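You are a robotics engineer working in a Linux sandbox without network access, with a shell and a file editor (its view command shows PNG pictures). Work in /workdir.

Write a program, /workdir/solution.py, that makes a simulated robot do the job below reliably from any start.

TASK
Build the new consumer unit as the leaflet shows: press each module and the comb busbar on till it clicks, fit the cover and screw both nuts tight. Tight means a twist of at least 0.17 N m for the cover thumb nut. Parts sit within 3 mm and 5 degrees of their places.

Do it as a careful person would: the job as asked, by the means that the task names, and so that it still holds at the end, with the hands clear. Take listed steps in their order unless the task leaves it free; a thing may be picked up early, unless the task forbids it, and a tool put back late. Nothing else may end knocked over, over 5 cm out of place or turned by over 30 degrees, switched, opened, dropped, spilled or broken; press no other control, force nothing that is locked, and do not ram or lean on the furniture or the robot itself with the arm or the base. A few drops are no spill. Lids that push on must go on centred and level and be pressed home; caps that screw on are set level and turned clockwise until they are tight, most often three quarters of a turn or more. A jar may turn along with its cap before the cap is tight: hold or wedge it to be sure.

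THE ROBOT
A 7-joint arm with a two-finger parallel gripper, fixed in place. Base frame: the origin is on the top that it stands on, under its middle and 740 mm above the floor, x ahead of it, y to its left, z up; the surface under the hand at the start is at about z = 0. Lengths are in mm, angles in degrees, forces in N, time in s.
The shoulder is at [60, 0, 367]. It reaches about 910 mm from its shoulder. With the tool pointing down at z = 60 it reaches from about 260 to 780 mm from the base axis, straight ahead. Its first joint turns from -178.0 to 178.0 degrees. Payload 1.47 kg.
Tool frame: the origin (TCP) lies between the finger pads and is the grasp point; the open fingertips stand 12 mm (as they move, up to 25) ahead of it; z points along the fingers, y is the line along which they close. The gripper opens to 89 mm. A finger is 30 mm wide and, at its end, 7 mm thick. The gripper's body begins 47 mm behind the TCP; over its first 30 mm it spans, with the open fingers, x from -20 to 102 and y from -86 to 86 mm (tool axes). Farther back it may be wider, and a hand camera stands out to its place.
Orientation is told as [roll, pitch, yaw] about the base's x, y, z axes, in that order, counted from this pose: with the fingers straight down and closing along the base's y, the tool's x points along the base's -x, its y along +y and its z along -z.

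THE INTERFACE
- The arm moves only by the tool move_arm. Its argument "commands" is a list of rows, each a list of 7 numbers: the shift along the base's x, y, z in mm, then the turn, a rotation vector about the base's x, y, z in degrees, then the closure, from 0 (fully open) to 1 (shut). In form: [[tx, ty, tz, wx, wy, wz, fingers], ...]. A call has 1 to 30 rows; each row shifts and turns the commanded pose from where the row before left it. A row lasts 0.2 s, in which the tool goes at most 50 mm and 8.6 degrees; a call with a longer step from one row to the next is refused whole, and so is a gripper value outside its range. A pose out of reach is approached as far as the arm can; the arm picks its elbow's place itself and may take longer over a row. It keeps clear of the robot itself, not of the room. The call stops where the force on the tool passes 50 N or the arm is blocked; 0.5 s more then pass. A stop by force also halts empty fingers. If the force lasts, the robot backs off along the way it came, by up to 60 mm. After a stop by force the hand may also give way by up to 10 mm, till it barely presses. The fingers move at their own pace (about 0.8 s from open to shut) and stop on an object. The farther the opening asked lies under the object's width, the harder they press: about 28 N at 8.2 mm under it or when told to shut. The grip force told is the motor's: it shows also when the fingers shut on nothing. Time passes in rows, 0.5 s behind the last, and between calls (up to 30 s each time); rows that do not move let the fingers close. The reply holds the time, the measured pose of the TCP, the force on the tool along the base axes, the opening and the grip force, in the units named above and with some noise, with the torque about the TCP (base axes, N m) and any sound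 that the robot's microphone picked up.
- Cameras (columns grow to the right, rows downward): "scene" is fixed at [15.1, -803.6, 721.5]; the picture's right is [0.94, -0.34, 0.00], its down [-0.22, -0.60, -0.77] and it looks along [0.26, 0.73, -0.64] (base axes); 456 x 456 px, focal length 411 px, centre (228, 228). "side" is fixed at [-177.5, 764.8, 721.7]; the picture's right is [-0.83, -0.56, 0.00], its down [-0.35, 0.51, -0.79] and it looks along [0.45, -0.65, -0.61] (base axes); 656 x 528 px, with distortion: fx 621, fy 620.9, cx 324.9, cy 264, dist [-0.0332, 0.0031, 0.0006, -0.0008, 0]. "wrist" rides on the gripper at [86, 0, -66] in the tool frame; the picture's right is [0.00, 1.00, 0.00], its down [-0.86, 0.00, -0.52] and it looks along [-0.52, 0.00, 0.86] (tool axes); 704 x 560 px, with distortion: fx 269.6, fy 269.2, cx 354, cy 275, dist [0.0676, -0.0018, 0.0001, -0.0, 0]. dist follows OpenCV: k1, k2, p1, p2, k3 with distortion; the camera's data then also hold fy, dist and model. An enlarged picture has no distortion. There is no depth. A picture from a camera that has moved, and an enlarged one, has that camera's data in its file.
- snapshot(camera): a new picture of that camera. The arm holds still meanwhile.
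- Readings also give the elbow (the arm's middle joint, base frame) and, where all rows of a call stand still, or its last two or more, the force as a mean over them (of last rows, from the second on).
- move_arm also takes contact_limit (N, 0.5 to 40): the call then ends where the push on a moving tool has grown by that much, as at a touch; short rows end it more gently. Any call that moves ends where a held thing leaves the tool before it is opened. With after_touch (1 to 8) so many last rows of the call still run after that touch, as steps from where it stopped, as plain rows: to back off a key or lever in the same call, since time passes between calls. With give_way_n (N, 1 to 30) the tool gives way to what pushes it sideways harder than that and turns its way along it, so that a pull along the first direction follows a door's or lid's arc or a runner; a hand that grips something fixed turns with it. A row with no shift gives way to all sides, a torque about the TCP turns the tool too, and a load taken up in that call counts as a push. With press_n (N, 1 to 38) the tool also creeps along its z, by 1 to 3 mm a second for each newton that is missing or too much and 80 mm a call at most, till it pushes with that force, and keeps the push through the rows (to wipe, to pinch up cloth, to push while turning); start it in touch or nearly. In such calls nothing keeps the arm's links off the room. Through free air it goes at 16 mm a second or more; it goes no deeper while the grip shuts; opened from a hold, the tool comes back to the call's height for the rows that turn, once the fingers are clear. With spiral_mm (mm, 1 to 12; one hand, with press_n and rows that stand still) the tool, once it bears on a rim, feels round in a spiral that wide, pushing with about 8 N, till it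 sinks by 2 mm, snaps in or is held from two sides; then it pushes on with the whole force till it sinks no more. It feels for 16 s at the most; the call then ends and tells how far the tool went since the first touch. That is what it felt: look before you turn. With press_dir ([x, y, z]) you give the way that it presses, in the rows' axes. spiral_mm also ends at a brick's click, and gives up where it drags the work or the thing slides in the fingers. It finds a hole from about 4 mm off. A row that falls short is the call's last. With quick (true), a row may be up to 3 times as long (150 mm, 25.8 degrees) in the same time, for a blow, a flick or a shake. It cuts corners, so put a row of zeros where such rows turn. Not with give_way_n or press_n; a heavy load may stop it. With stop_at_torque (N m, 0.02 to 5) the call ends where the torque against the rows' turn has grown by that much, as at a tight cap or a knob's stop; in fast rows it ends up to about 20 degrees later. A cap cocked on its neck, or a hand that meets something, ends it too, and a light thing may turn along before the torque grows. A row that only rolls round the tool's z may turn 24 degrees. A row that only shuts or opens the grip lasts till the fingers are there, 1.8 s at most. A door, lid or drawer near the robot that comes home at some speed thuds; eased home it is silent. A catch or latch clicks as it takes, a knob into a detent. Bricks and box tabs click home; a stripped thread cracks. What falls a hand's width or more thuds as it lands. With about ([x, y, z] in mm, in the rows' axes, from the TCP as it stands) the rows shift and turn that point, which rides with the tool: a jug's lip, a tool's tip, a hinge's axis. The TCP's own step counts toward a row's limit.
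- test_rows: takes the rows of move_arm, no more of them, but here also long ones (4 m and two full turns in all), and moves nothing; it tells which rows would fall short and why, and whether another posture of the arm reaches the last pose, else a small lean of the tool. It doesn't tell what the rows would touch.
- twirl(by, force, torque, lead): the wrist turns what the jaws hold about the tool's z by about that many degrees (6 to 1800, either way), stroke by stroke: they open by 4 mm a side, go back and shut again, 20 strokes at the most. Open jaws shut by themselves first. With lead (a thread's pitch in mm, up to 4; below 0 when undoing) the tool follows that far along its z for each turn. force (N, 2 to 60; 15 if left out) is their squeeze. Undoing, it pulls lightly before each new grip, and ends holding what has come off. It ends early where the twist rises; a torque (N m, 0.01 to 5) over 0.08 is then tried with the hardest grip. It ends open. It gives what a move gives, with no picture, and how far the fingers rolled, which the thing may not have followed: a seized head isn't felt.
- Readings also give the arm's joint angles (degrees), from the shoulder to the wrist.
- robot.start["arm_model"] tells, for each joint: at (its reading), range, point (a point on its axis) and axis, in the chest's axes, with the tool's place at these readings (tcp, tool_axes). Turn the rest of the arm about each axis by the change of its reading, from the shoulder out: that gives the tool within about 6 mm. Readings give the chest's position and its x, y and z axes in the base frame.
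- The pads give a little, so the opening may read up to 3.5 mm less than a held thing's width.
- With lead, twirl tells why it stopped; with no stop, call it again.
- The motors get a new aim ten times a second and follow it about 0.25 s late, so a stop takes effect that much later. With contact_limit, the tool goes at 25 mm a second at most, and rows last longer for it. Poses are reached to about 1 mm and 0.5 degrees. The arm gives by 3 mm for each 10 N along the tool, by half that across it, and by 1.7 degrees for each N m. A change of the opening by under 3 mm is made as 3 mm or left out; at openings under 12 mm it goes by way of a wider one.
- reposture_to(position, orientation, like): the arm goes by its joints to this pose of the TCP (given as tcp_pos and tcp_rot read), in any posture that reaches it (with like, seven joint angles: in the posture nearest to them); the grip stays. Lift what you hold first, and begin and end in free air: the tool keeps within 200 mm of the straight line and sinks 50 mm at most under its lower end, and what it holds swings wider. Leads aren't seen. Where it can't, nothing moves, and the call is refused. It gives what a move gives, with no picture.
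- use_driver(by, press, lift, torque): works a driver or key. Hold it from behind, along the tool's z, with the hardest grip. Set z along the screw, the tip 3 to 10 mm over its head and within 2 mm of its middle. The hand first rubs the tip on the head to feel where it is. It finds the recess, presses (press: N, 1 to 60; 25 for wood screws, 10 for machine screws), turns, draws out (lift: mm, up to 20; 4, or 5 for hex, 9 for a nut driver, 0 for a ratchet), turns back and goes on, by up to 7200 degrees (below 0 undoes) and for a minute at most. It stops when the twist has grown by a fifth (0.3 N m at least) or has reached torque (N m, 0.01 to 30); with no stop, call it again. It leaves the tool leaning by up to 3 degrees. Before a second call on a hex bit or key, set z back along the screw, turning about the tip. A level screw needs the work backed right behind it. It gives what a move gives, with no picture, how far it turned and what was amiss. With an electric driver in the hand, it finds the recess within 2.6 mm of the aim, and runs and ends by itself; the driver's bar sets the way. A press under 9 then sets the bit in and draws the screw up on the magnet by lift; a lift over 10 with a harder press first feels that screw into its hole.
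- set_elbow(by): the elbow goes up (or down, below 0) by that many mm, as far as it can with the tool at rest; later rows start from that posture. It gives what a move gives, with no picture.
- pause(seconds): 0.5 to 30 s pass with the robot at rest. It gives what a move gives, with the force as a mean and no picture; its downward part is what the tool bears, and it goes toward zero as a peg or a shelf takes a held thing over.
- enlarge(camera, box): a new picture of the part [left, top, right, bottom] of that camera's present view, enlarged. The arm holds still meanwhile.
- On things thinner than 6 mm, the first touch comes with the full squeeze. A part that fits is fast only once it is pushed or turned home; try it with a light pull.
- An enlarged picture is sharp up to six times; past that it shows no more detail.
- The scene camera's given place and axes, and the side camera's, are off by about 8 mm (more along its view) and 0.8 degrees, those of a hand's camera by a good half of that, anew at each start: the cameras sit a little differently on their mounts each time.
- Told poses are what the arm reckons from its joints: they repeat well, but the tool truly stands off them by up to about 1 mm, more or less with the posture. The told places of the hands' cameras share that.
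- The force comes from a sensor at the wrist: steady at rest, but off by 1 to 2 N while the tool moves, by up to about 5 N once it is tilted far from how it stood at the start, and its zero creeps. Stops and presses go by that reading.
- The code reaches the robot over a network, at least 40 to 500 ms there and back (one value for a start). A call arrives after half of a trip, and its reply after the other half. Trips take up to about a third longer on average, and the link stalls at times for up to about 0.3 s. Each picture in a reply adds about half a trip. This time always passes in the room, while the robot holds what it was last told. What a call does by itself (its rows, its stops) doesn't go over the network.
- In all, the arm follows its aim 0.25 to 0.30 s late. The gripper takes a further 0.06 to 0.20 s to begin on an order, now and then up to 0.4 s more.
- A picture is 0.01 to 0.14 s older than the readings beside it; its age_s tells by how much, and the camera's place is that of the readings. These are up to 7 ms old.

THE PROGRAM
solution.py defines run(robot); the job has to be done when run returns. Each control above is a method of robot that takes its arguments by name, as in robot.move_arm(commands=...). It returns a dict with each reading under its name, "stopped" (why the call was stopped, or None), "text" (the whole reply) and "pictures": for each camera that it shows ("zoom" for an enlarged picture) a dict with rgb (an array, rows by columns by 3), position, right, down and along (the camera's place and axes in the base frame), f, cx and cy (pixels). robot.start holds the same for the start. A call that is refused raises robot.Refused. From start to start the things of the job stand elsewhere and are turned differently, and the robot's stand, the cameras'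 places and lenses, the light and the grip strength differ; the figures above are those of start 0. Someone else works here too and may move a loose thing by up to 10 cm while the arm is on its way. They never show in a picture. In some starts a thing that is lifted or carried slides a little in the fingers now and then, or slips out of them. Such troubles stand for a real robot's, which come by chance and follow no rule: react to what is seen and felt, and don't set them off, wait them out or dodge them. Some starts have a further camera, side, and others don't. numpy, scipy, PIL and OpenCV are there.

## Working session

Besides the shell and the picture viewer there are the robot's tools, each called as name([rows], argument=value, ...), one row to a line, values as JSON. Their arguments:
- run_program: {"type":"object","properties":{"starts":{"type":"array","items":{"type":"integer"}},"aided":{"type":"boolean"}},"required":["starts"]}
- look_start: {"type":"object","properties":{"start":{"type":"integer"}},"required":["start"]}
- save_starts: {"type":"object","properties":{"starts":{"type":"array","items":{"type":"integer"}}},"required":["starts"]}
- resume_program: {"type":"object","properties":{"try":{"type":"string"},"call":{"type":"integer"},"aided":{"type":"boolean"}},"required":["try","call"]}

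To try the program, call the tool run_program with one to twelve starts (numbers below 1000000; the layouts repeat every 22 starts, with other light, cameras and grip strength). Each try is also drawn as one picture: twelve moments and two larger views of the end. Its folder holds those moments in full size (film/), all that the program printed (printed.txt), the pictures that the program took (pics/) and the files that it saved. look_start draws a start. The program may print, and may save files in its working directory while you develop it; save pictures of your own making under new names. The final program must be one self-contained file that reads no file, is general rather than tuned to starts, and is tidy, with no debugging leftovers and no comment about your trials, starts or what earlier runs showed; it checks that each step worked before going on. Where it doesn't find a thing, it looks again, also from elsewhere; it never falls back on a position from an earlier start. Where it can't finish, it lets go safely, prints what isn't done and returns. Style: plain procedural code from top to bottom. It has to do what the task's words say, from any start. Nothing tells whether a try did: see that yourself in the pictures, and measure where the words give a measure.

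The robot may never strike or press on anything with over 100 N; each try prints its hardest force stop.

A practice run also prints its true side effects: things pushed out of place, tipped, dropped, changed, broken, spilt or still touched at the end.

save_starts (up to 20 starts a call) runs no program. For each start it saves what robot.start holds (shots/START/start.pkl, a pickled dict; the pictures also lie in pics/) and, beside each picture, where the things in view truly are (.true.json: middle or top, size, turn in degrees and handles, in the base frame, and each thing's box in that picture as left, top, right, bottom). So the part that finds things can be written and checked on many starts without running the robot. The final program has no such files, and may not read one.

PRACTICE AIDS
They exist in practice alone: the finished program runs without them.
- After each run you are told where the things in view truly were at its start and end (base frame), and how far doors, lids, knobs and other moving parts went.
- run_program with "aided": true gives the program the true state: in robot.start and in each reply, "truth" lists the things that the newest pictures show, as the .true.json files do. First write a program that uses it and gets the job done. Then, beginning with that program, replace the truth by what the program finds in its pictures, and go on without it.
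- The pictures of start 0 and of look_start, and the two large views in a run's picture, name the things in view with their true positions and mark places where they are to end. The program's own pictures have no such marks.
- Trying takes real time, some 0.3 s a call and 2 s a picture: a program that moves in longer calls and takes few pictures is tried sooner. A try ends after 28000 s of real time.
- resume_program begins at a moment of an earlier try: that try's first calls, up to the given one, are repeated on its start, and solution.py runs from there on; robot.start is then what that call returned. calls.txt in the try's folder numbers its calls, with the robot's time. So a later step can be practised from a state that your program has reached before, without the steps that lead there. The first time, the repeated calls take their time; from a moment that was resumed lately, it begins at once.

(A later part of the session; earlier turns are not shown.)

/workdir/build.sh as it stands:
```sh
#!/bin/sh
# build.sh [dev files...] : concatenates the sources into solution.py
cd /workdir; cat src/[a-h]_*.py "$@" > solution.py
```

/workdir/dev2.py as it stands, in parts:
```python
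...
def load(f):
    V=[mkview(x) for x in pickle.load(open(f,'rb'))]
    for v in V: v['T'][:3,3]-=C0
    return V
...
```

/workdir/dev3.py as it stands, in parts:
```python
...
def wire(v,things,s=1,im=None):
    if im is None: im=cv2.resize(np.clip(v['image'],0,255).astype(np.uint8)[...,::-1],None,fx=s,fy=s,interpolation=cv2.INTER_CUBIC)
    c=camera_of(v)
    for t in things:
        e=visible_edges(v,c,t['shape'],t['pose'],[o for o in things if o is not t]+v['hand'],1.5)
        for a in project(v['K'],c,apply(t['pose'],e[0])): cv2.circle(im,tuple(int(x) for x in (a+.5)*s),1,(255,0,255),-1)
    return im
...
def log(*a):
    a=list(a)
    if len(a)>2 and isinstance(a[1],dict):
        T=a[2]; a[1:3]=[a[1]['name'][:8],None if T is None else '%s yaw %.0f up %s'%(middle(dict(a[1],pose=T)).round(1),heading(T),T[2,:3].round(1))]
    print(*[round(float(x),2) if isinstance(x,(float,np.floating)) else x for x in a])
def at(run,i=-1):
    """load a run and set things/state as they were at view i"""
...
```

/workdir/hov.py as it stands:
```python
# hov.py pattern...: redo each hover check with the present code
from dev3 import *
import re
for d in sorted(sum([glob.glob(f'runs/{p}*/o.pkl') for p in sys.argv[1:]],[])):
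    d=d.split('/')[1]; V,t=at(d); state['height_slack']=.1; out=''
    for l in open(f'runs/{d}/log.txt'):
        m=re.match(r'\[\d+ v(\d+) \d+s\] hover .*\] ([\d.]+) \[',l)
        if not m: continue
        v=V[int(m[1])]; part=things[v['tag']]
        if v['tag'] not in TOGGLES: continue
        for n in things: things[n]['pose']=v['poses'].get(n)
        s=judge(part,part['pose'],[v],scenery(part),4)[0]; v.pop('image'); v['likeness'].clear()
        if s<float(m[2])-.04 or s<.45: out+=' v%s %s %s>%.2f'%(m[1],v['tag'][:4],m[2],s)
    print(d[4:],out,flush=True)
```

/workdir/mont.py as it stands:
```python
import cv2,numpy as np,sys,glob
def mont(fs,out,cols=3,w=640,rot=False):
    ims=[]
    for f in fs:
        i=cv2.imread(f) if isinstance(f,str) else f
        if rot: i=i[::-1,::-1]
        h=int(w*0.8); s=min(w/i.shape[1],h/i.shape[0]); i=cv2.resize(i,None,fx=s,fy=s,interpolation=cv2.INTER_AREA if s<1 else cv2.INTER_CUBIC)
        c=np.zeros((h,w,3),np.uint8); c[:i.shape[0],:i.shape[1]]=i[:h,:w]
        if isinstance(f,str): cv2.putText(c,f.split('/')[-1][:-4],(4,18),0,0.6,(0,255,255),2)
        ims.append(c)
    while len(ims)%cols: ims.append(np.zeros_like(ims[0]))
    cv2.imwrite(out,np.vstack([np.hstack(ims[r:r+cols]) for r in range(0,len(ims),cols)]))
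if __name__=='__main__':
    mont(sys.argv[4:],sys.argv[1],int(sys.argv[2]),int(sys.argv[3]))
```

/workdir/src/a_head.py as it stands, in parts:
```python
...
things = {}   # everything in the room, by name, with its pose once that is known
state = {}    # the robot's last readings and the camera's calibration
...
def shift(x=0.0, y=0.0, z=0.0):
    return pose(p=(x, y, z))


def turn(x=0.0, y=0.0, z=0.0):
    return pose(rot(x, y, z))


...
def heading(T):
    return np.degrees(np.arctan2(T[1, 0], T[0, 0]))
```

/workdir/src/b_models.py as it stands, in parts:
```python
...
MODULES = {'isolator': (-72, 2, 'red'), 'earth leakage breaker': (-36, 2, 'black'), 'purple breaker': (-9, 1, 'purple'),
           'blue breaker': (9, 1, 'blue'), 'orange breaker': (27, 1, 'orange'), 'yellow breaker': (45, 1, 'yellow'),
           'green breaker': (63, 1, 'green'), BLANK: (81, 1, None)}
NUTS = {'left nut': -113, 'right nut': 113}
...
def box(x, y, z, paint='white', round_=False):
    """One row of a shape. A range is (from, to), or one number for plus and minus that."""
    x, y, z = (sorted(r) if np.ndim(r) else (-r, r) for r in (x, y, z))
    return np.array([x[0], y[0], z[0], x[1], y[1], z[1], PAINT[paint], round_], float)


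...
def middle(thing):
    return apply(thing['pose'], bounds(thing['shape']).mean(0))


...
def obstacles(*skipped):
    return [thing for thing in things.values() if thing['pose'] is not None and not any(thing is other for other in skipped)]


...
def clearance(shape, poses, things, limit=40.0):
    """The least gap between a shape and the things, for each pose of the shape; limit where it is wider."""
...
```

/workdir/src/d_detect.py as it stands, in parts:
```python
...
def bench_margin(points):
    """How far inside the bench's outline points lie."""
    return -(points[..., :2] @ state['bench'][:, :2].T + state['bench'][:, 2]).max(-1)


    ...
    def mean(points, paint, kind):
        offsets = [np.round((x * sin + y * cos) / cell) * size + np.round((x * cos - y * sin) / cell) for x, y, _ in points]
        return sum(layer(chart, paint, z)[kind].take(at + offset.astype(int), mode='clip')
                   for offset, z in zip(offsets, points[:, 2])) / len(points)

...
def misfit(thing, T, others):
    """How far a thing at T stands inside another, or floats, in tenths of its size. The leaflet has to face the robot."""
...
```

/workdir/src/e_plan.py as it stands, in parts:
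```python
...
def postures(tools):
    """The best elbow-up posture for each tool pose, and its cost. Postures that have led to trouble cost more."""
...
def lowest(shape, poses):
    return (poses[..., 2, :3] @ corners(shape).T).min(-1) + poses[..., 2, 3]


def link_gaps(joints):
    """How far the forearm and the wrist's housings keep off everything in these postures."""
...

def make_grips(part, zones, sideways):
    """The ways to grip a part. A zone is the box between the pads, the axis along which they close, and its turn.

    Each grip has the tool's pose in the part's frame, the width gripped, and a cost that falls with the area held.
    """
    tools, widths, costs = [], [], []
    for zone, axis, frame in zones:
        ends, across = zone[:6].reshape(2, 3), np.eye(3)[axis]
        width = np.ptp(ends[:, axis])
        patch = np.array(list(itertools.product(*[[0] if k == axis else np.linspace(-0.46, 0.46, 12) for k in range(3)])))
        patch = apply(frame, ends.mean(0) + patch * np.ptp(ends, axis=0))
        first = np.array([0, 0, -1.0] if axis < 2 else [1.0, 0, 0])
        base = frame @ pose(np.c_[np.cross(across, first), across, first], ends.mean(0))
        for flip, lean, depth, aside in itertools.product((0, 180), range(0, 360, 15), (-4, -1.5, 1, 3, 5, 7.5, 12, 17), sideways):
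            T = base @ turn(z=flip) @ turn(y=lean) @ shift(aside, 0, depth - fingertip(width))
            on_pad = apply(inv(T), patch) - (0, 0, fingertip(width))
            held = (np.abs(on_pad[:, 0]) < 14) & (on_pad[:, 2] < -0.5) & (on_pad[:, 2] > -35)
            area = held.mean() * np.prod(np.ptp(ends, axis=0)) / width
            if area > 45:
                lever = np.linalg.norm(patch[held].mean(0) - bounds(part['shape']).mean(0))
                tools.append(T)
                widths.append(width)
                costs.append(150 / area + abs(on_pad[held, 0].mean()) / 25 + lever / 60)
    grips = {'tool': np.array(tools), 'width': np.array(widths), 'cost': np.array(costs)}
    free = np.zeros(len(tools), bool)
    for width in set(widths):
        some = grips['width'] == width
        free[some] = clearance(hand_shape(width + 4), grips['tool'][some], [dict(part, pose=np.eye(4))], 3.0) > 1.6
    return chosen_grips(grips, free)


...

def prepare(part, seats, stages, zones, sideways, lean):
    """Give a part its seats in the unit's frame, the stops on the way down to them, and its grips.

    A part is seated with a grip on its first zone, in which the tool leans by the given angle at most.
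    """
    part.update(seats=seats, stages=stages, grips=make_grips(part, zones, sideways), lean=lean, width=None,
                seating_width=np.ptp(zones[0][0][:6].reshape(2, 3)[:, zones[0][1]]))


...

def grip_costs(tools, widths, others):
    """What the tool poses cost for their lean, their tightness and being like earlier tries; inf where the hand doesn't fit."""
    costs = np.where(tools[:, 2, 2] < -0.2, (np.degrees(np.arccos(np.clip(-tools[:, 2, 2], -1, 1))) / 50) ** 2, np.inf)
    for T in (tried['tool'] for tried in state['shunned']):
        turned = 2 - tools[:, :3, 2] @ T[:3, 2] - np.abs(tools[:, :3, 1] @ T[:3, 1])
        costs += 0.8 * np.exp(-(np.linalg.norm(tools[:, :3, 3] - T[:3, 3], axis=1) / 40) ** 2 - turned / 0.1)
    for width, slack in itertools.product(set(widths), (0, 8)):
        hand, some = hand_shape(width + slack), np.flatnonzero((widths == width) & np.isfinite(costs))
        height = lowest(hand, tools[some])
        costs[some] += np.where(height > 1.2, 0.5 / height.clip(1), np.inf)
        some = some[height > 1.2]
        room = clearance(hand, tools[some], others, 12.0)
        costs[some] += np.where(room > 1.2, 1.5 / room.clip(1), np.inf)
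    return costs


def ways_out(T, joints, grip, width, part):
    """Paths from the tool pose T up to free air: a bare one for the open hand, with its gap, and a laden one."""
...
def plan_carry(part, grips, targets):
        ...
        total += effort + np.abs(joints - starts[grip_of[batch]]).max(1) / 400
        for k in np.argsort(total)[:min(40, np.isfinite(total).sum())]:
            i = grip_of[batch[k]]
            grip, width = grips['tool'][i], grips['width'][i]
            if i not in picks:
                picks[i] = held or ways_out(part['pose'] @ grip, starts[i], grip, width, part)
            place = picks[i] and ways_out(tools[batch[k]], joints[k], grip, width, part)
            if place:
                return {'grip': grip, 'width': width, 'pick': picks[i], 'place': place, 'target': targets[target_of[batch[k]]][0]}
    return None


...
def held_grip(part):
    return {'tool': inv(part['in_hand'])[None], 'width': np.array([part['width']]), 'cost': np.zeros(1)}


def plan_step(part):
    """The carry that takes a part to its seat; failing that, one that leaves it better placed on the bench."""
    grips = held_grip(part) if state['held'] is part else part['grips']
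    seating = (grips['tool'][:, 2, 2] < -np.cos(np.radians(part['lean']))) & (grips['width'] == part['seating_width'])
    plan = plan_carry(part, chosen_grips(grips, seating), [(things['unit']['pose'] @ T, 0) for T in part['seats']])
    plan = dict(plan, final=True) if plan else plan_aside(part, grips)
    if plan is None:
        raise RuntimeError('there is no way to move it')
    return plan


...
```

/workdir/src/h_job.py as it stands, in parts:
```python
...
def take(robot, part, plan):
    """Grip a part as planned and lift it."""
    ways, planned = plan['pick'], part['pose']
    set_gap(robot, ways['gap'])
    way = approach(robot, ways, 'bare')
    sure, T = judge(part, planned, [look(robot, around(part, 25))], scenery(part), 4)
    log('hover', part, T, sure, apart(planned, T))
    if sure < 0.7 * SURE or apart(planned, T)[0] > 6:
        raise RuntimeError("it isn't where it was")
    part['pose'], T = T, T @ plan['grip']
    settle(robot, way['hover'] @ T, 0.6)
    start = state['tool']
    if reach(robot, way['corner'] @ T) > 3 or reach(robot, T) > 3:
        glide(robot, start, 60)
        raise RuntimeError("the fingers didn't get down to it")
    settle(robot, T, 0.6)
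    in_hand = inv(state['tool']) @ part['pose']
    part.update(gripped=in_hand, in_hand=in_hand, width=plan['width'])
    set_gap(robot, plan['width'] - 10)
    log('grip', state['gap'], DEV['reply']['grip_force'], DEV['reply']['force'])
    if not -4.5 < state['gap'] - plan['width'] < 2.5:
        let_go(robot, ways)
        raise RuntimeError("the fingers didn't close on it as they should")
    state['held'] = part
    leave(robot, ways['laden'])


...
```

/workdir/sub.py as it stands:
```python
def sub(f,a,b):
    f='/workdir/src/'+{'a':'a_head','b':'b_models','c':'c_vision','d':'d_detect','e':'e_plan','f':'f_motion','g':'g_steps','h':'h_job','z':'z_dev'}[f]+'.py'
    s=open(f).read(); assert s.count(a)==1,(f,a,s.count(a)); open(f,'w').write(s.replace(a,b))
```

```bash
cd /workdir && cat > cov.py <<'EOF'
# cov.py seed RUN...: drop each part at random near its start and see whether the planner gets it to its seat
from dev3 import *
rng=np.random.default_rng(int(sys.argv[1])); T0=time.time(); N=F=0
while time.time()-T0<float(os.environ.get('T',520)):
    run=rng.choice(sys.argv[2:]); V,t=at(run)
    name=rng.choice([*MODULES,'busbar','left nut']); ii=[i for i,v in enumerate(V) if v['tag']==name]
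    if not ii: continue
    V,t=at(run,ii[1]); part=things[name]
    if part['pose'] is None: continue
    rests=[r for r in part['rests'] if lowest(part['shape'],r)<1]; c=middle(part)
    for _ in range(200):
        k=rng.integers(len(rests)); T=shift(*(c[:2]+rng.normal(0,50,2)))@turn(z=rng.uniform(0,360))@rests[k]
        if clearance(part['solid'],T,obstacles(part))[0]>0 and bench_margin(T[:3,3])>20: break
    else: continue
    part['pose']=T; p0=middle(part); steps=0; t0=time.time(); gap=clearance(part['solid'],T,obstacles(part))[0]
    try:
        while steps<6:
            plan=plan_step(part); steps+=1
            if plan['final']: break
            part['pose']=plan['target']; state['shunned'].append(plan['place'])
        ok=plan['final']
    except RuntimeError as e: ok=False
    N+=1; F+=not ok
    if not ok:
        print(run,ii[1],name[:6],'rest',k,T[2,:3].round(1),p0.round(),'r%.0f'%np.linalg.norm(p0[:2]-(60,0)),'gap %.0f'%gap,'steps',steps,'%.0fs'%(time.time()-t0),flush=True)
        pickle.dump((run,ii[1],name,T),open('v/cov_%s_%d.pkl'%(sys.argv[1],N),'wb'))
print(N,F)
EOF
rm -f v/cov_*; R="023_start107 023_start121 023_start125 023_start126 023_start127 023_start130 023_start131 022_start102 022_start106 022_start110 022_start118"
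(timeout 575 python3 cov.py 1 $R > st1.txt 2>&1 & timeout 575 python3 cov.py 2 $R > st2.txt 2>&1; wait; cat st1.txt st2.txt)
```

```text
022_start106 99 busbar rest 1 [-0.  0. -1.] [ 380. -417.   11.] r525 gap 40 steps 6 4s
022_start118 86 busbar rest 3 [ 0.  -1.  -0.2] [  54. -545.   11.] r545 gap 1 steps 0 0s
023_start107 108 busbar rest 2 [0. 1. 0.] [ 460. -411.   11.] r573 gap 1 steps 0 0s
023_start125 92 busbar rest 2 [0. 1. 0.] [ 327. -425.   11.] r502 gap 3 steps 0 0s
022_start106 79 blanki rest 2 [0. 0. 1.] [788. 463.  33.] r863 gap 40 steps 0 4s
023_start125 92 busbar rest 2 [0. 1. 0.] [ 416. -294.   11.] r462 gap 0 steps 0 0s
023_start121 105 busbar rest 1 [-0.  0. -1.] [396. -66.  11.] r343 gap 35 steps 6 5s
023_start107 124 left n rest 1 [ 0.  0. -1.] [ 440. -587.   10.] r699 gap 11 steps 6 2s
57 8
022_start102 101 busbar rest 2 [0. 1. 0.] [ 401. -277.   11.] r440 gap 13 steps 0 0s
022_start102 117 left n rest 1 [ 0.  0. -1.] [ 292. -382.   10.] r447 gap 2 steps 0 0s
023_start125 92 busbar rest 1 [-0.  0. -1.] [ 308. -365.   11.] r442 gap 5 steps 6 4s
023_start131 77 yellow rest 0 [1. 0. 0.] [128. 217.   9.] r228 gap 8 steps 0 0s
023_start121 121 left n rest 1 [ 0.  0. -1.] [ 329. -182.   10.] r325 gap 40 steps 6 2s
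023_start126 97 busbar rest 2 [0. 1. 0.] [ 308. -324.   11.] r409 gap 6 steps 0 0s
54 6
```

```bash
cd /workdir && grep -h -B0 "left the tool" runs/0{19,20,22,23}*/log.txt | wc -l; for f in runs/0{19,20,22,23,24}*/log.txt; do grep -H "TROUBLE.*slipped" $f | cut -c6-110; done; cat > t4.py <<'EOF'
from dev3 import *
for f in sorted(glob.glob('v/cov_*.pkl')):
    run,i,name,T=pickle.load(open(f,'rb')); V,t=at(run,i); part=things[name]; part['pose']=T; g=part['grips']; o=obstacles(part)
    c=grip_costs(T@g['tool'],g['width'],o); c0=grip_costs(T@g['tool'],g['width'],[])
    near=sorted((round(clearance(part['solid'],T,[x])[0]),x['name']) for x in o)[:2]
    print(f[6:-4],name[:6],T[2,:3].round(1),len(c),np.isfinite(c0).sum(),np.isfinite(c).sum(),near,set(g['width'][np.isfinite(c0)].round(1)),np.degrees(np.arccos(-(T@g['tool'])[np.isfinite(c0),2,2])).min().round())
EOF
python3 t4.py
```

```text
17
019_start113/log.txt:[233 v54 387s] TROUBLE orange breaker it slipped out of the fingers
019_start116/log.txt:[70 v20 156s] TROUBLE isolator it slipped out of the fingers
019_start116/log.txt:[388 v79 687s] TROUBLE yellow breaker it slipped out of the fingers
019_start116/log.txt:[649 v126 1107s] TROUBLE busbar it slipped out of the fingers
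020_start119/log.txt:[230 v56 413s] TROUBLE orange breaker it slipped out of the fingers
023_start130/log.txt:[280 v64 475s] TROUBLE yellow breaker it slipped out of the fingers
023_start131/log.txt:[46 v16 128s] TROUBLE isolator it slipped out of the fingers
023_start131/log.txt:[205 v46 450s] TROUBLE purple breaker it slipped out of the fingers
023_start131/log.txt:[221 v49 483s] TROUBLE purple breaker it slipped out of the fingers
024_start134/log.txt:[91 v24 185s] TROUBLE earth leakage breaker it slipped out of the fingers
024_start134/log.txt:[409 v115 983s] TROUBLE blue breaker it slipped out of the fingers
024_start134/log.txt:[427 v118 1016s] TROUBLE blue breaker it slipped out of the fingers
024_start136/log.txt:[130 v33 316s] TROUBLE earth leakage breaker it slipped out of the fingers
024_start136/log.txt:[357 v86 822s] TROUBLE yellow breaker it slipped out of the fingers
024_start136/log.txt:[399 v96 942s] TROUBLE yellow breaker it slipped out of the fingers
024_start136/log.txt:[414 v99 978s] TROUBLE yellow breaker it slipped out of the fingers
024_start136/log.txt:[438 v103 1030s] TROUBLE yellow breaker it slipped out of the fingers
1_14 busbar [ 0.  -1.  -0.2] 2450 83 0 [(1, 'block'), (22, 'leaflet')] {np.float64(15.6)} 4.0
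1_23 busbar [0. 1. 0.] 2450 8 0 [(1, 'leaflet'), (30, 'unit')] {np.float64(15.6)} 0.0
1_32 busbar [0. 1. 0.] 2450 8 0 [(3, 'block'), (40, 'blanking module')] {np.float64(15.6)} 0.0
1_42 blanki [0. 0. 1.] 1964 672 667 [(40, 'blue breaker'), (40, 'busbar')] {np.float64(17.6), np.float64(45.0)} nan
1_51 busbar [0. 1. 0.] 2450 8 0 [(0, 'unit'), (3, 'block')] {np.float64(15.6)} 0.0
1_52 busbar [-0.  0. -1.] 2450 110 110 [(35, 'stand of the purple breaker'), (40, 'blanking module')] {np.float64(21.4)} 0.0
1_56 left n [ 0.  0. -1.] 632 8 4 [(11, 'leaflet'), (40, 'blanking module')] {np.float64(25.0)} 0.0
1_9 busbar [-0.  0. -1.] 2450 110 101 [(40, 'blanking module'), (40, 'blue breaker')] {np.float64(21.4)} 0.0
2_16 busbar [0. 1. 0.] 2450 8 0 [(13, 'block'), (19, 'leaflet')] {np.float64(15.6)} 0.0
2_28 left n [ 0.  0. -1.] 632 8 0 [(2, 'stand of the purple breaker'), (21, 'block')] {np.float64(25.0)} 0.0
2_31 busbar [-0.  0. -1.] 2450 110 87 [(5, 'block'), (10, 'stand of the purple breaker')] {np.float64(21.4)} 0.0
2_33 yellow [1. 0. 0.] 1964 110 2 [(8, 'stand of the blue breaker'), (40, 'blanking module')] {np.float64(45.9), np.float64(45.0)} 0.0
2_42 left n [ 0.  0. -1.] 632 8 8 [(40, 'blanking module'), (40, 'block')] {np.float64(25.0)} 0.0
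2_47 busbar [0. 1. 0.] 2450 8 0 [(6, 'stand of the purple breaker'), (22, 'block')] {np.float64(15.6)} 0.0/workdir/t4.py:6: RuntimeWarning: invalid value encountered in arccos
  print(f[6:-4],name[:6],T[2,:3].round(1),len(c),np.isfinite(c0).sum(),np.isfinite(c).sum(),near,set(g['width'][np.isfinite(c0)].round(1)),np.degrees(np.arccos(-(T@g['tool'])[np.isfinite(c0),2,2])).min().round())
```

```bash
cd /workdir && cat > e1.py <<'EOF'
from sub import sub
sub('e','''def make_grips(part, zones, sideways):
    """The ways to grip a part. A zone is the box between the pads, the axis along which they close, and its turn.

    Each grip has the tool's pose in the part's frame, the width gripped, and a cost that falls with the area held.
    """
    tools, widths, costs = [], [], []
    for zone, axis, frame in zones:
''','''def make_grips(part, zones):
    """The ways to grip a part. A zone is the box between the pads, its turn, the axis along which they close, and their offsets.

    Each grip has the tool's pose in the part's frame, the width gripped, and a cost that falls with the area held.
    """
    tools, widths, costs = [], [], []
    for zone, frame, axis, sideways in zones:
''')
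s=open('src/e_plan.py').read()
a=s.index('def prepare(part'); b=s.index('def grip_costs')
s=s[:a]+'''def prepare(name, seats, stages, lean, seating_zones, other_zones):
    """Give a part its seats in the unit's frame, the stops on the way down to them, and its grips.

    It is seated with a grip on a seating zone, in which the tool leans by the given angle at most.
    """
    part, grips = things[name], make_grips(things[name], seating_zones + other_zones)
    part.update(seats=seats, stages=stages, lean=lean, grips=dict(grips, seating=grips['zone'] < len(seating_zones)))


def prepare_parts():
    for name, (x, ways, colour) in MODULES.items():
        half, offsets = 9 * ways - 0.2, (-8.5, 0, 8.5)
        nose, flanks = (box(half, 22.5, (47, 65.8)), turn(), 1, offsets), (box(half, 22.5, (25, 65.8)), turn(), 0, offsets)
        shoulders = [(box(half, (24 * s, 43 * s), (0, 45.9)), turn(), 2, offsets) for s in (-1, 1)]
        prepare(name, [shift(x, 0, 29.1)], [(2, 14), (0.2, 8)] if colour else [(2, 26), (0, 8)], 8, [nose], [flanks] + shoulders)
    offsets = (-14, -10, -5, 0, 5, 10, 14)
    tab = (box(7.8, (-15.6, 3.9), (13, 22.3)), turn(), 0, offsets)
    others = [(box(7.8, (-24.4, 1.1), (7, 11)), turn(x=-28.7), 1, offsets), (box(7.8, (-15.6, 5.75), (8.3, 12.7)), turn(), 1, offsets),
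              (box(7.8, (-15.6, -5.75), (8.3, 22.3)), turn(), 0, offsets), (box(7.8, 3, (0, 22.3)), turn(), 2, (0,))]
    prepare('busbar', [shift(18, -34.9, 66.7)], [(0, 30), (0, 12)], 20, [tab], others)
    prepare('cover', [shift(z=25.8)], [(0, 45), (0, 18)], 50, [(box(20, (38.1, 53.8), (67, 81.2)), turn(), 1, (0,))], [])
    for name, x in NUTS.items():
        centred = [(box(8, 12.5, (11, 20.2)), turn(z=yaw), 1, (0,)) for yaw in range(0, 180, 30)]
        aside = [(box(8, 12.5, (7.6, 20.2)), turn(z=yaw), 1, (-12, -7, 7, 12)) for yaw in range(0, 180, 30)]
        prepare(name, [shift(x, 0, 92.4) @ turn(z=yaw) for yaw in range(0, 360, 30)], [(0, 30), (0, 14)], 8, centred, aside)


'''+s[b:]
open('src/e_plan.py','w').write(s)
sub('e','''    tools, widths, costs = [], [], []
    for zone, frame, axis, sideways in zones:
''','''    found = []
    for index, (zone, frame, axis, sideways) in enumerate(zones):
''')
sub('e','''                tools.append(T)
                widths.append(width)
                costs.append(150 / area + abs(on_pad[held, 0].mean()) / 25 + lever / 60)
    grips = {'tool': np.array(tools), 'width': np.array(widths), 'cost': np.array(costs)}
    free = np.zeros(len(tools), bool)
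    for width in set(widths):
''','''                found.append((T, width, index, 150 / area + abs(on_pad[held, 0].mean()) / 25 + lever / 60))
    grips = dict(zip(('tool', 'width', 'zone', 'cost'), map(np.array, zip(*found))))
    free = np.zeros(len(found), bool)
    for width in set(grips['width']):
''')
sub('e','''                return {'grip': grip, 'width': width, 'pick': picks[i], 'place': place, 'target': targets[target_of[batch[k]]][0]}
''','''                return {'grip': grip, 'width': width, 'seating': grips['seating'][i], 'pick': picks[i], 'place': place,
                        'target': targets[target_of[batch[k]]][0]}
''')
sub('e',"""'width': np.array([part['width']]), 'cost': np.zeros(1)}""","""'width': np.array([part['width']]), 'seating': np.array([part['seating']]), 'cost': np.zeros(1)}""")
sub('e',"""    seating = (grips['tool'][:, 2, 2] < -np.cos(np.radians(part['lean']))) & (grips['width'] == part['seating_width'])
""","""    seating = grips['seating'] & (grips['tool'][:, 2, 2] < -np.cos(np.radians(part['lean'])))
""")
sub('h',"width=plan['width'])","width=plan['width'], seating=plan['seating'])")
EOF
python3 e1.py; cat > cov2.py <<'EOF'
from dev3 import *
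for f in sorted(glob.glob('v/cov_%s*.pkl'%sys.argv[1])):
    run,i,name,T=pickle.load(open(f,'rb')); V,t=at(run,i); part=things[name]; part['pose']=T; out=''; t0=time.time()
    try:
        for steps in range(6):
            plan=plan_step(part); tool=part['pose']@plan['grip']
            out+=' | w%.0f lean %.0f>%.0f up %s'%(plan['width'],np.degrees(np.arccos(-tool[2,2]*.99999)),np.degrees(np.arccos(-plan['place']['tool'][2,2]*.99999)),plan['target'][2,:3].round(1))
            if plan['final']: out+=' FINAL'; break
            part['pose']=plan['target']; state['shunned'].append(plan['place'])
    except RuntimeError as e: out+=' NO WAY'
    print(f[6:-4],name[:6],T[2,:3].round(1),out[:230],'%.0fs'%(time.time()-t0))
EOF
(python3 cov2.py 1 > st1.txt 2>&1 & python3 cov2.py 2 > st2.txt 2>&1; wait; cat st1.txt st2.txt)
```

```text
1_14 busbar [ 0.  -1.  -0.2]  | w16 lean 41>2 up [ 0.  -0.8  0.5] | w16 lean 43>44 up [0.  0.5 0.9] | w16 lean 14>15 up [-0. -0.  1.] FINAL 4s
1_23 busbar [0. 1. 0.]  | w22 lean 15>15 up [0. 1. 0.] | w16 lean 0>61 up [0.  0.5 0.9] | w16 lean 14>15 up [0. 0. 1.] FINAL 1s
1_32 busbar [0. 1. 0.]  NO WAY 0s
1_42 blanki [0. 0. 1.]  NO WAY 4s
1_51 busbar [0. 1. 0.]  NO WAY 0s
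1_52 busbar [-0.  0. -1.]  | w21 lean 15>15 up [-0.  0. -1.] | w21 lean 0>0 up [-0.  0. -1.] | w21 lean 0>0 up [-0.  0. -1.] | w21 lean 15>15 up [-0.  0. -1.] | w21 lean 0>0 up [-0.  0. -1.] | w21 lean 15>15 up [-0.  0. -1.] 4s
1_56 left n [ 0.  0. -1.]  | w25 lean 0>0 up [ 0.  0. -1.] | w25 lean 0>0 up [ 0.  0. -1.] | w25 lean 0>0 up [ 0.  0. -1.] | w25 lean 0>0 up [ 0.  0. -1.] | w25 lean 0>0 up [ 0.  0. -1.] | w25 lean 0>0 up [ 0.  0. -1.] 4s
1_9 busbar [-0.  0. -1.]  | w21 lean 0>0 up [-0.  0. -1.] | w21 lean 0>0 up [-0.  0. -1.] | w21 lean 15>15 up [-0.  0. -1.] | w21 lean 0>0 up [-0.  0. -1.] | w21 lean 15>15 up [-0.  0. -1.] | w21 lean 15>15 up [-0.  0. -1.] 5s
2_16 busbar [0. 1. 0.]  | w22 lean 15>15 up [0. 1. 0.] | w16 lean 0>61 up [0.  0.5 0.9] | w16 lean 14>15 up [ 0. -0.  1.] FINAL 1s
2_28 left n [ 0.  0. -1.]  | w25 lean 0>0 up [ 0.  0. -1.] | w25 lean 0>0 up [ 0.  0. -1.] | w25 lean 0>0 up [ 0.  0. -1.] | w25 lean 0>0 up [ 0.  0. -1.] | w25 lean 0>0 up [ 0.  0. -1.] | w25 lean 15>15 up [ 0.  0. -1.] 4s
2_31 busbar [-0.  0. -1.]  | w21 lean 15>15 up [-0.  0. -1.] | w21 lean 15>15 up [-0.  0. -1.] | w21 lean 0>0 up [-0.  0. -1.] | w21 lean 15>15 up [-0.  0. -1.] | w21 lean 15>15 up [-0.  0. -1.] | w21 lean 0>0 up [-0.  0. -1.] 5s
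2_33 yellow [1. 0. 0.]  NO WAY 0s
2_42 left n [ 0.  0. -1.]  | w25 lean 15>15 up [ 0.  0. -1.] | w25 lean 0>0 up [ 0.  0. -1.] | w25 lean 0>0 up [ 0.  0. -1.] | w25 lean 15>15 up [ 0.  0. -1.] | w25 lean 0>0 up [ 0.  0. -1.] | w25 lean 15>15 up [ 0.  0. -1.] 4s
2_47 busbar [0. 1. 0.]  | w22 lean 0>0 up [0. 1. 0.] | w16 lean 0>61 up [0.  0.5 0.9] | w16 lean 29>0 up [-0. -0.  1.] FINAL 1s
```

```bash
cd /workdir && cat > t4.py <<'EOF'
from dev3 import *
V,t=at('023_start121',105)
for name in ('busbar','left nut'):
    part=things[name]; g=part['grips']; ok={}
    for k,r in enumerate(part['rests']):
        ok[k]=np.isfinite(grip_costs(r@g['tool'],g['width'],[]))
        print(name,k,r[2].round(2),ok[k].sum(),np.bincount(g['zone'][ok[k]]))
    print(np.array([[ (ok[a]&ok[b]).sum() for a in ok] for b in ok]))
EOF
python3 t4.py
```

```text
busbar 0 [0. 0. 1. 8.] 664 [151 106 254 153]
busbar 1 [0.   0.48 0.88 0.27] 178 [79 58  0 41]
busbar 2 [-0.   0.  -1.  22.3] 118 [  0   0 110   8]
busbar 3 [ 0.   1.   0.  15.6] 61 [ 8  0  0  1 52]
busbar 4 [-0.   -0.98 -0.19  8.05] 206 [ 83   0   0 123]
busbar 5 [-0.   -0.85  0.53  0.47] 352 [154   0   0 198]
[[664 158   0   0  34 191]
 [158 178   0   5   0  26]
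 [  0   0 118   0   0   0]
 [  0   5   0  61   0   0]
 [ 34   0   0   0 206 165]
 [191  26   0   0 165 352]]
left nut 0 [0. 0. 1. 0.] 568 [ 58   0   0  58   0   0 226   0   0 226]
left nut 1 [ 0.   0.  -1.  20.2] 172 [ 4  0  0  4  0  0 82  0  0 82]
left nut 2 [ 0.   1.   0.  12.5] 262 [  0   0   0  44   0   0   0   0   0 218]
[[568   0   7]
 [  0 172   0]
 [  7   0 262]]
```

```bash
cd /workdir && sed -i 's/if area > 45:/if area > state.get("A", 45):/' src/e_plan.py && cat > t4.py <<'EOF'
from dev3 import *
for A in (35,28,20):
  state['A']=A
  V,t=at('023_start121',105)
  for name,k0 in (('busbar',2),('left nut',1)):
    part=things[name]; g=part['grips']
    base=np.isfinite(grip_costs(part['rests'][k0]@g['tool'],g['width'],[]))
    for up in (0,6,12):
        print(A,name,up,[(base&np.isfinite(grip_costs(shift(z=up)@r@g['tool'],g['width'],[]))).sum().item() for r in part['rests']])
EOF
python3 t4.py; sed -i 's/if area > state.get("A", 45):/if area > 45:/' src/e_plan.py
```

```text
35 busbar 0 [0, 0, 167, 0, 1, 0]
35 busbar 6 [0, 0, 167, 0, 1, 0]
35 busbar 12 [0, 0, 167, 0, 1, 0]
35 left nut 0 [0, 216, 1]
35 left nut 6 [0, 216, 5]
35 left nut 12 [0, 216, 13]
28 busbar 0 [0, 0, 231, 0, 1, 0]
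28 busbar 6 [0, 0, 231, 0, 1, 0]
28 busbar 12 [0, 0, 231, 0, 1, 0]
28 left nut 0 [0, 240, 1]
28 left nut 6 [0, 240, 7]
28 left nut 12 [0, 240, 16]
20 busbar 0 [0, 0, 266, 0, 2, 0]
20 busbar 6 [0, 0, 266, 0, 2, 0]
20 busbar 12 [0, 0, 266, 0, 2, 0]
20 left nut 0 [0, 284, 2]
20 left nut 6 [0, 284, 11]
20 left nut 12 [0, 284, 22]
```

```bash
cd /workdir && sed -i 's/if area > 45:/if area > 35:/' src/e_plan.py && (python3 cov2.py 1 > st1.txt 2>&1 & python3 cov2.py 2 > st2.txt 2>&1; wait; cat st1.txt st2.txt)
```

```text
1_14 busbar [ 0.  -1.  -0.2]  | w16 lean 41>2 up [ 0.  -0.8  0.5] | w16 lean 43>44 up [0.  0.5 0.9] | w16 lean 14>15 up [-0. -0.  1.] FINAL 3s
1_23 busbar [0. 1. 0.]  | w22 lean 15>15 up [0. 1. 0.] | w16 lean 0>61 up [0.  0.5 0.9] | w16 lean 14>15 up [0. 0. 1.] FINAL 1s
1_32 busbar [0. 1. 0.]  NO WAY 0s
1_42 blanki [0. 0. 1.]  NO WAY 4s
1_51 busbar [0. 1. 0.]  NO WAY 0s
1_52 busbar [-0.  0. -1.]  | w16 lean 60>19 up [ 0.  -1.  -0.2] | w16 lean 11>32 up [ 0.  -0.8  0.5] | w16 lean 13>74 up [0.  0.5 0.9] | w16 lean 29>0 up [ 0. -0.  1.] FINAL 3s
1_56 left n [ 0.  0. -1.]  | w25 lean 0>0 up [ 0.  0. -1.] | w25 lean 0>0 up [ 0.  0. -1.] | w25 lean 0>0 up [ 0.  0. -1.] | w25 lean 0>0 up [ 0.  0. -1.] | w25 lean 0>0 up [ 0.  0. -1.] | w25 lean 60>30 up [0. 1. 0.] 4s
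1_9 busbar [-0.  0. -1.]  | w16 lean 60>19 up [ 0.  -1.  -0.2] | w16 lean 11>32 up [ 0.  -0.8  0.5] | w16 lean 43>15 up [-0. -0.  1.] FINAL 1s
2_16 busbar [0. 1. 0.]  | w22 lean 15>15 up [0. 1. 0.] | w16 lean 0>61 up [0.  0.5 0.9] | w16 lean 14>15 up [ 0. -0.  1.] FINAL 1s
2_28 left n [ 0.  0. -1.]  | w25 lean 0>0 up [ 0.  0. -1.] | w25 lean 60>30 up [0. 1. 0.] | w25 lean 30>60 up [0. 0. 1.] | w25 lean 0>0 up [-0.  0.  1.] FINAL 1s
2_31 busbar [-0.  0. -1.]  | w21 lean 15>15 up [-0.  0. -1.] | w16 lean 60>19 up [ 0.  -1.  -0.2] | w16 lean 26>17 up [ 0.  -0.8  0.5] | w16 lean 43>15 up [-0. -0.  1.] FINAL 2s
2_33 yellow [1. 0. 0.]  NO WAY 0s
2_42 left n [ 0.  0. -1.]  | w25 lean 15>15 up [ 0.  0. -1.] | w25 lean 0>0 up [ 0.  0. -1.] | w25 lean 60>30 up [0. 1. 0.] | w25 lean 15>15 up [0. 1. 0.] | w25 lean 30>30 up [0. 1. 0.] | w25 lean 30>60 up [0. 0. 1.] 4s
2_47 busbar [0. 1. 0.]  | w22 lean 0>0 up [0. 1. 0.] | w16 lean 0>61 up [0.  0.5 0.9] | w16 lean 29>0 up [-0. -0.  1.] FINAL 1s
```

```bash
cd /workdir && cat > t4.py <<'EOF'
from dev3 import *
ims=[]
for run,i in (('024_start134',140),('024_start122',58),('024_start133',47)):
    V,t=at(run,i); part=things[V[i]['tag']]; state['height_slack']=.1
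    if '133' in run:
        print([l for l in open('runs/024_start133/log.txt') if 'no way' in l][:3]); continue
    g=part['grips']; o=obstacles(part); T=part['pose']
    c=grip_costs(T@g['tool'],g['width'],o); c0=grip_costs(T@g['tool'],g['width'],[])
    print(run,middle(part),T[2,:3],heading(T),np.isfinite(c0).sum(),np.isfinite(c).sum(),sorted((round(clearance(part['solid'],T,[x])[0]),x['name']) for x in o)[:3])
    k=np.flatnonzero(np.isfinite(c)); 
    if len(k):
        j,e=postures(T@g['tool'][k]); print('reachable',np.isfinite(e).sum())
        k2=np.flatnonzero(np.isfinite(e))
        print('links',link_gaps(j[k2]).round() if len(k2) else '')
        print('ways',sum(ways_out(T@g['tool'][k[a]],j[a],g['tool'][k[a]],g['width'][k[a]],part) is not None for a in k2))
    try: print(plan_step(part)['final'])
    except RuntimeError as e: print(e)
    ims.append(cv2.resize(wire(V[i],[part]),(700,557)))
cv2.imwrite('v/a.png',np.hstack(ims))
EOF
python3 t4.py
```

```text
024_start134 [ 173.03 -125.04    8.78] [-1. -0. -0.] 16.628183642443584 110 0 [(5, 'unit'), (26, 'pedestal'), (40, 'blanking module')]
there is no way to move it
024_start122 [210.99 -18.77  34.19] [-0.   -0.32 -0.95] 124.00562389827769 483 3 [(-2, 'stand 20'), (-1, 'stand 18'), (15, 'purple breaker')]
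reachable 3
links [40. 40. 40.]
ways 0
there is no way to move it
[]
```

View /workdir/v/a.png

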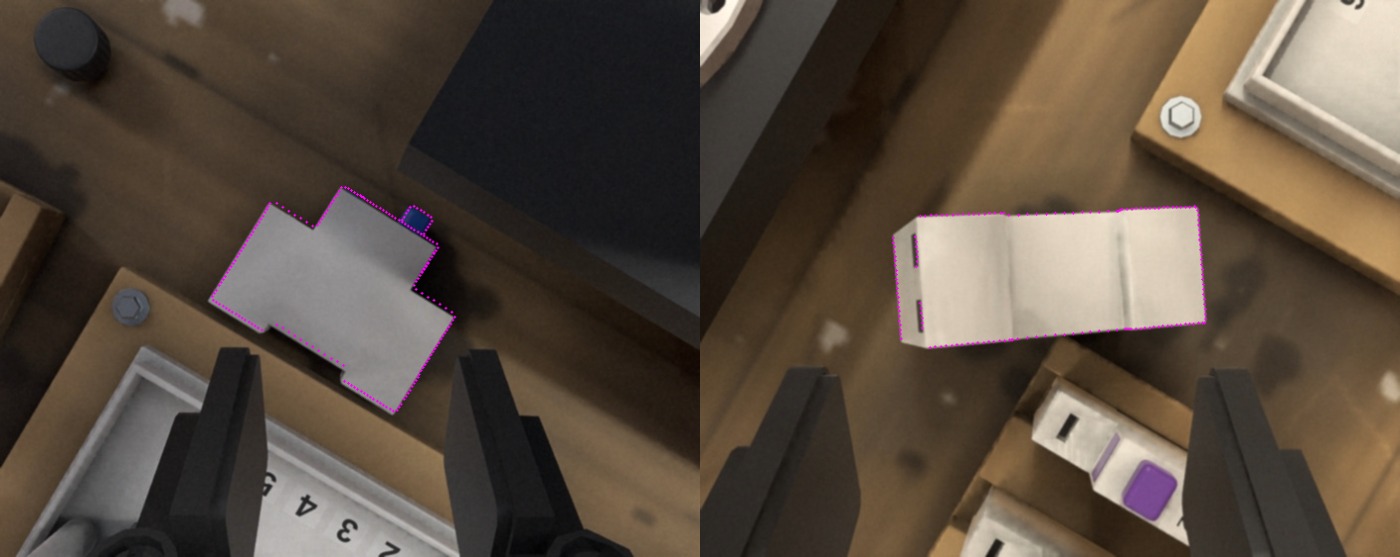

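```bash
cd /workdir
(timeout 500 python3 hov.py 023_start12 > st1.txt 2>&1 & timeout 500 python3 hov.py 023_start13 023_start107 022_start102 022_start106 > st2.txt 2>&1; wait; cat st1.txt st2.txt); ./build.sh src/z_dev.py; python3 -c "import solution"
```

```text
start121 
start122  v96 blue 0.82>0.77
start125 
start126 
start127  v16 isol 0.52>0.20 v22 isol 0.40>0.16
start102 
start106 
start107  v56 oran 0.43>0.22 v62 oran 0.05>0.01
start130 
start131 
```

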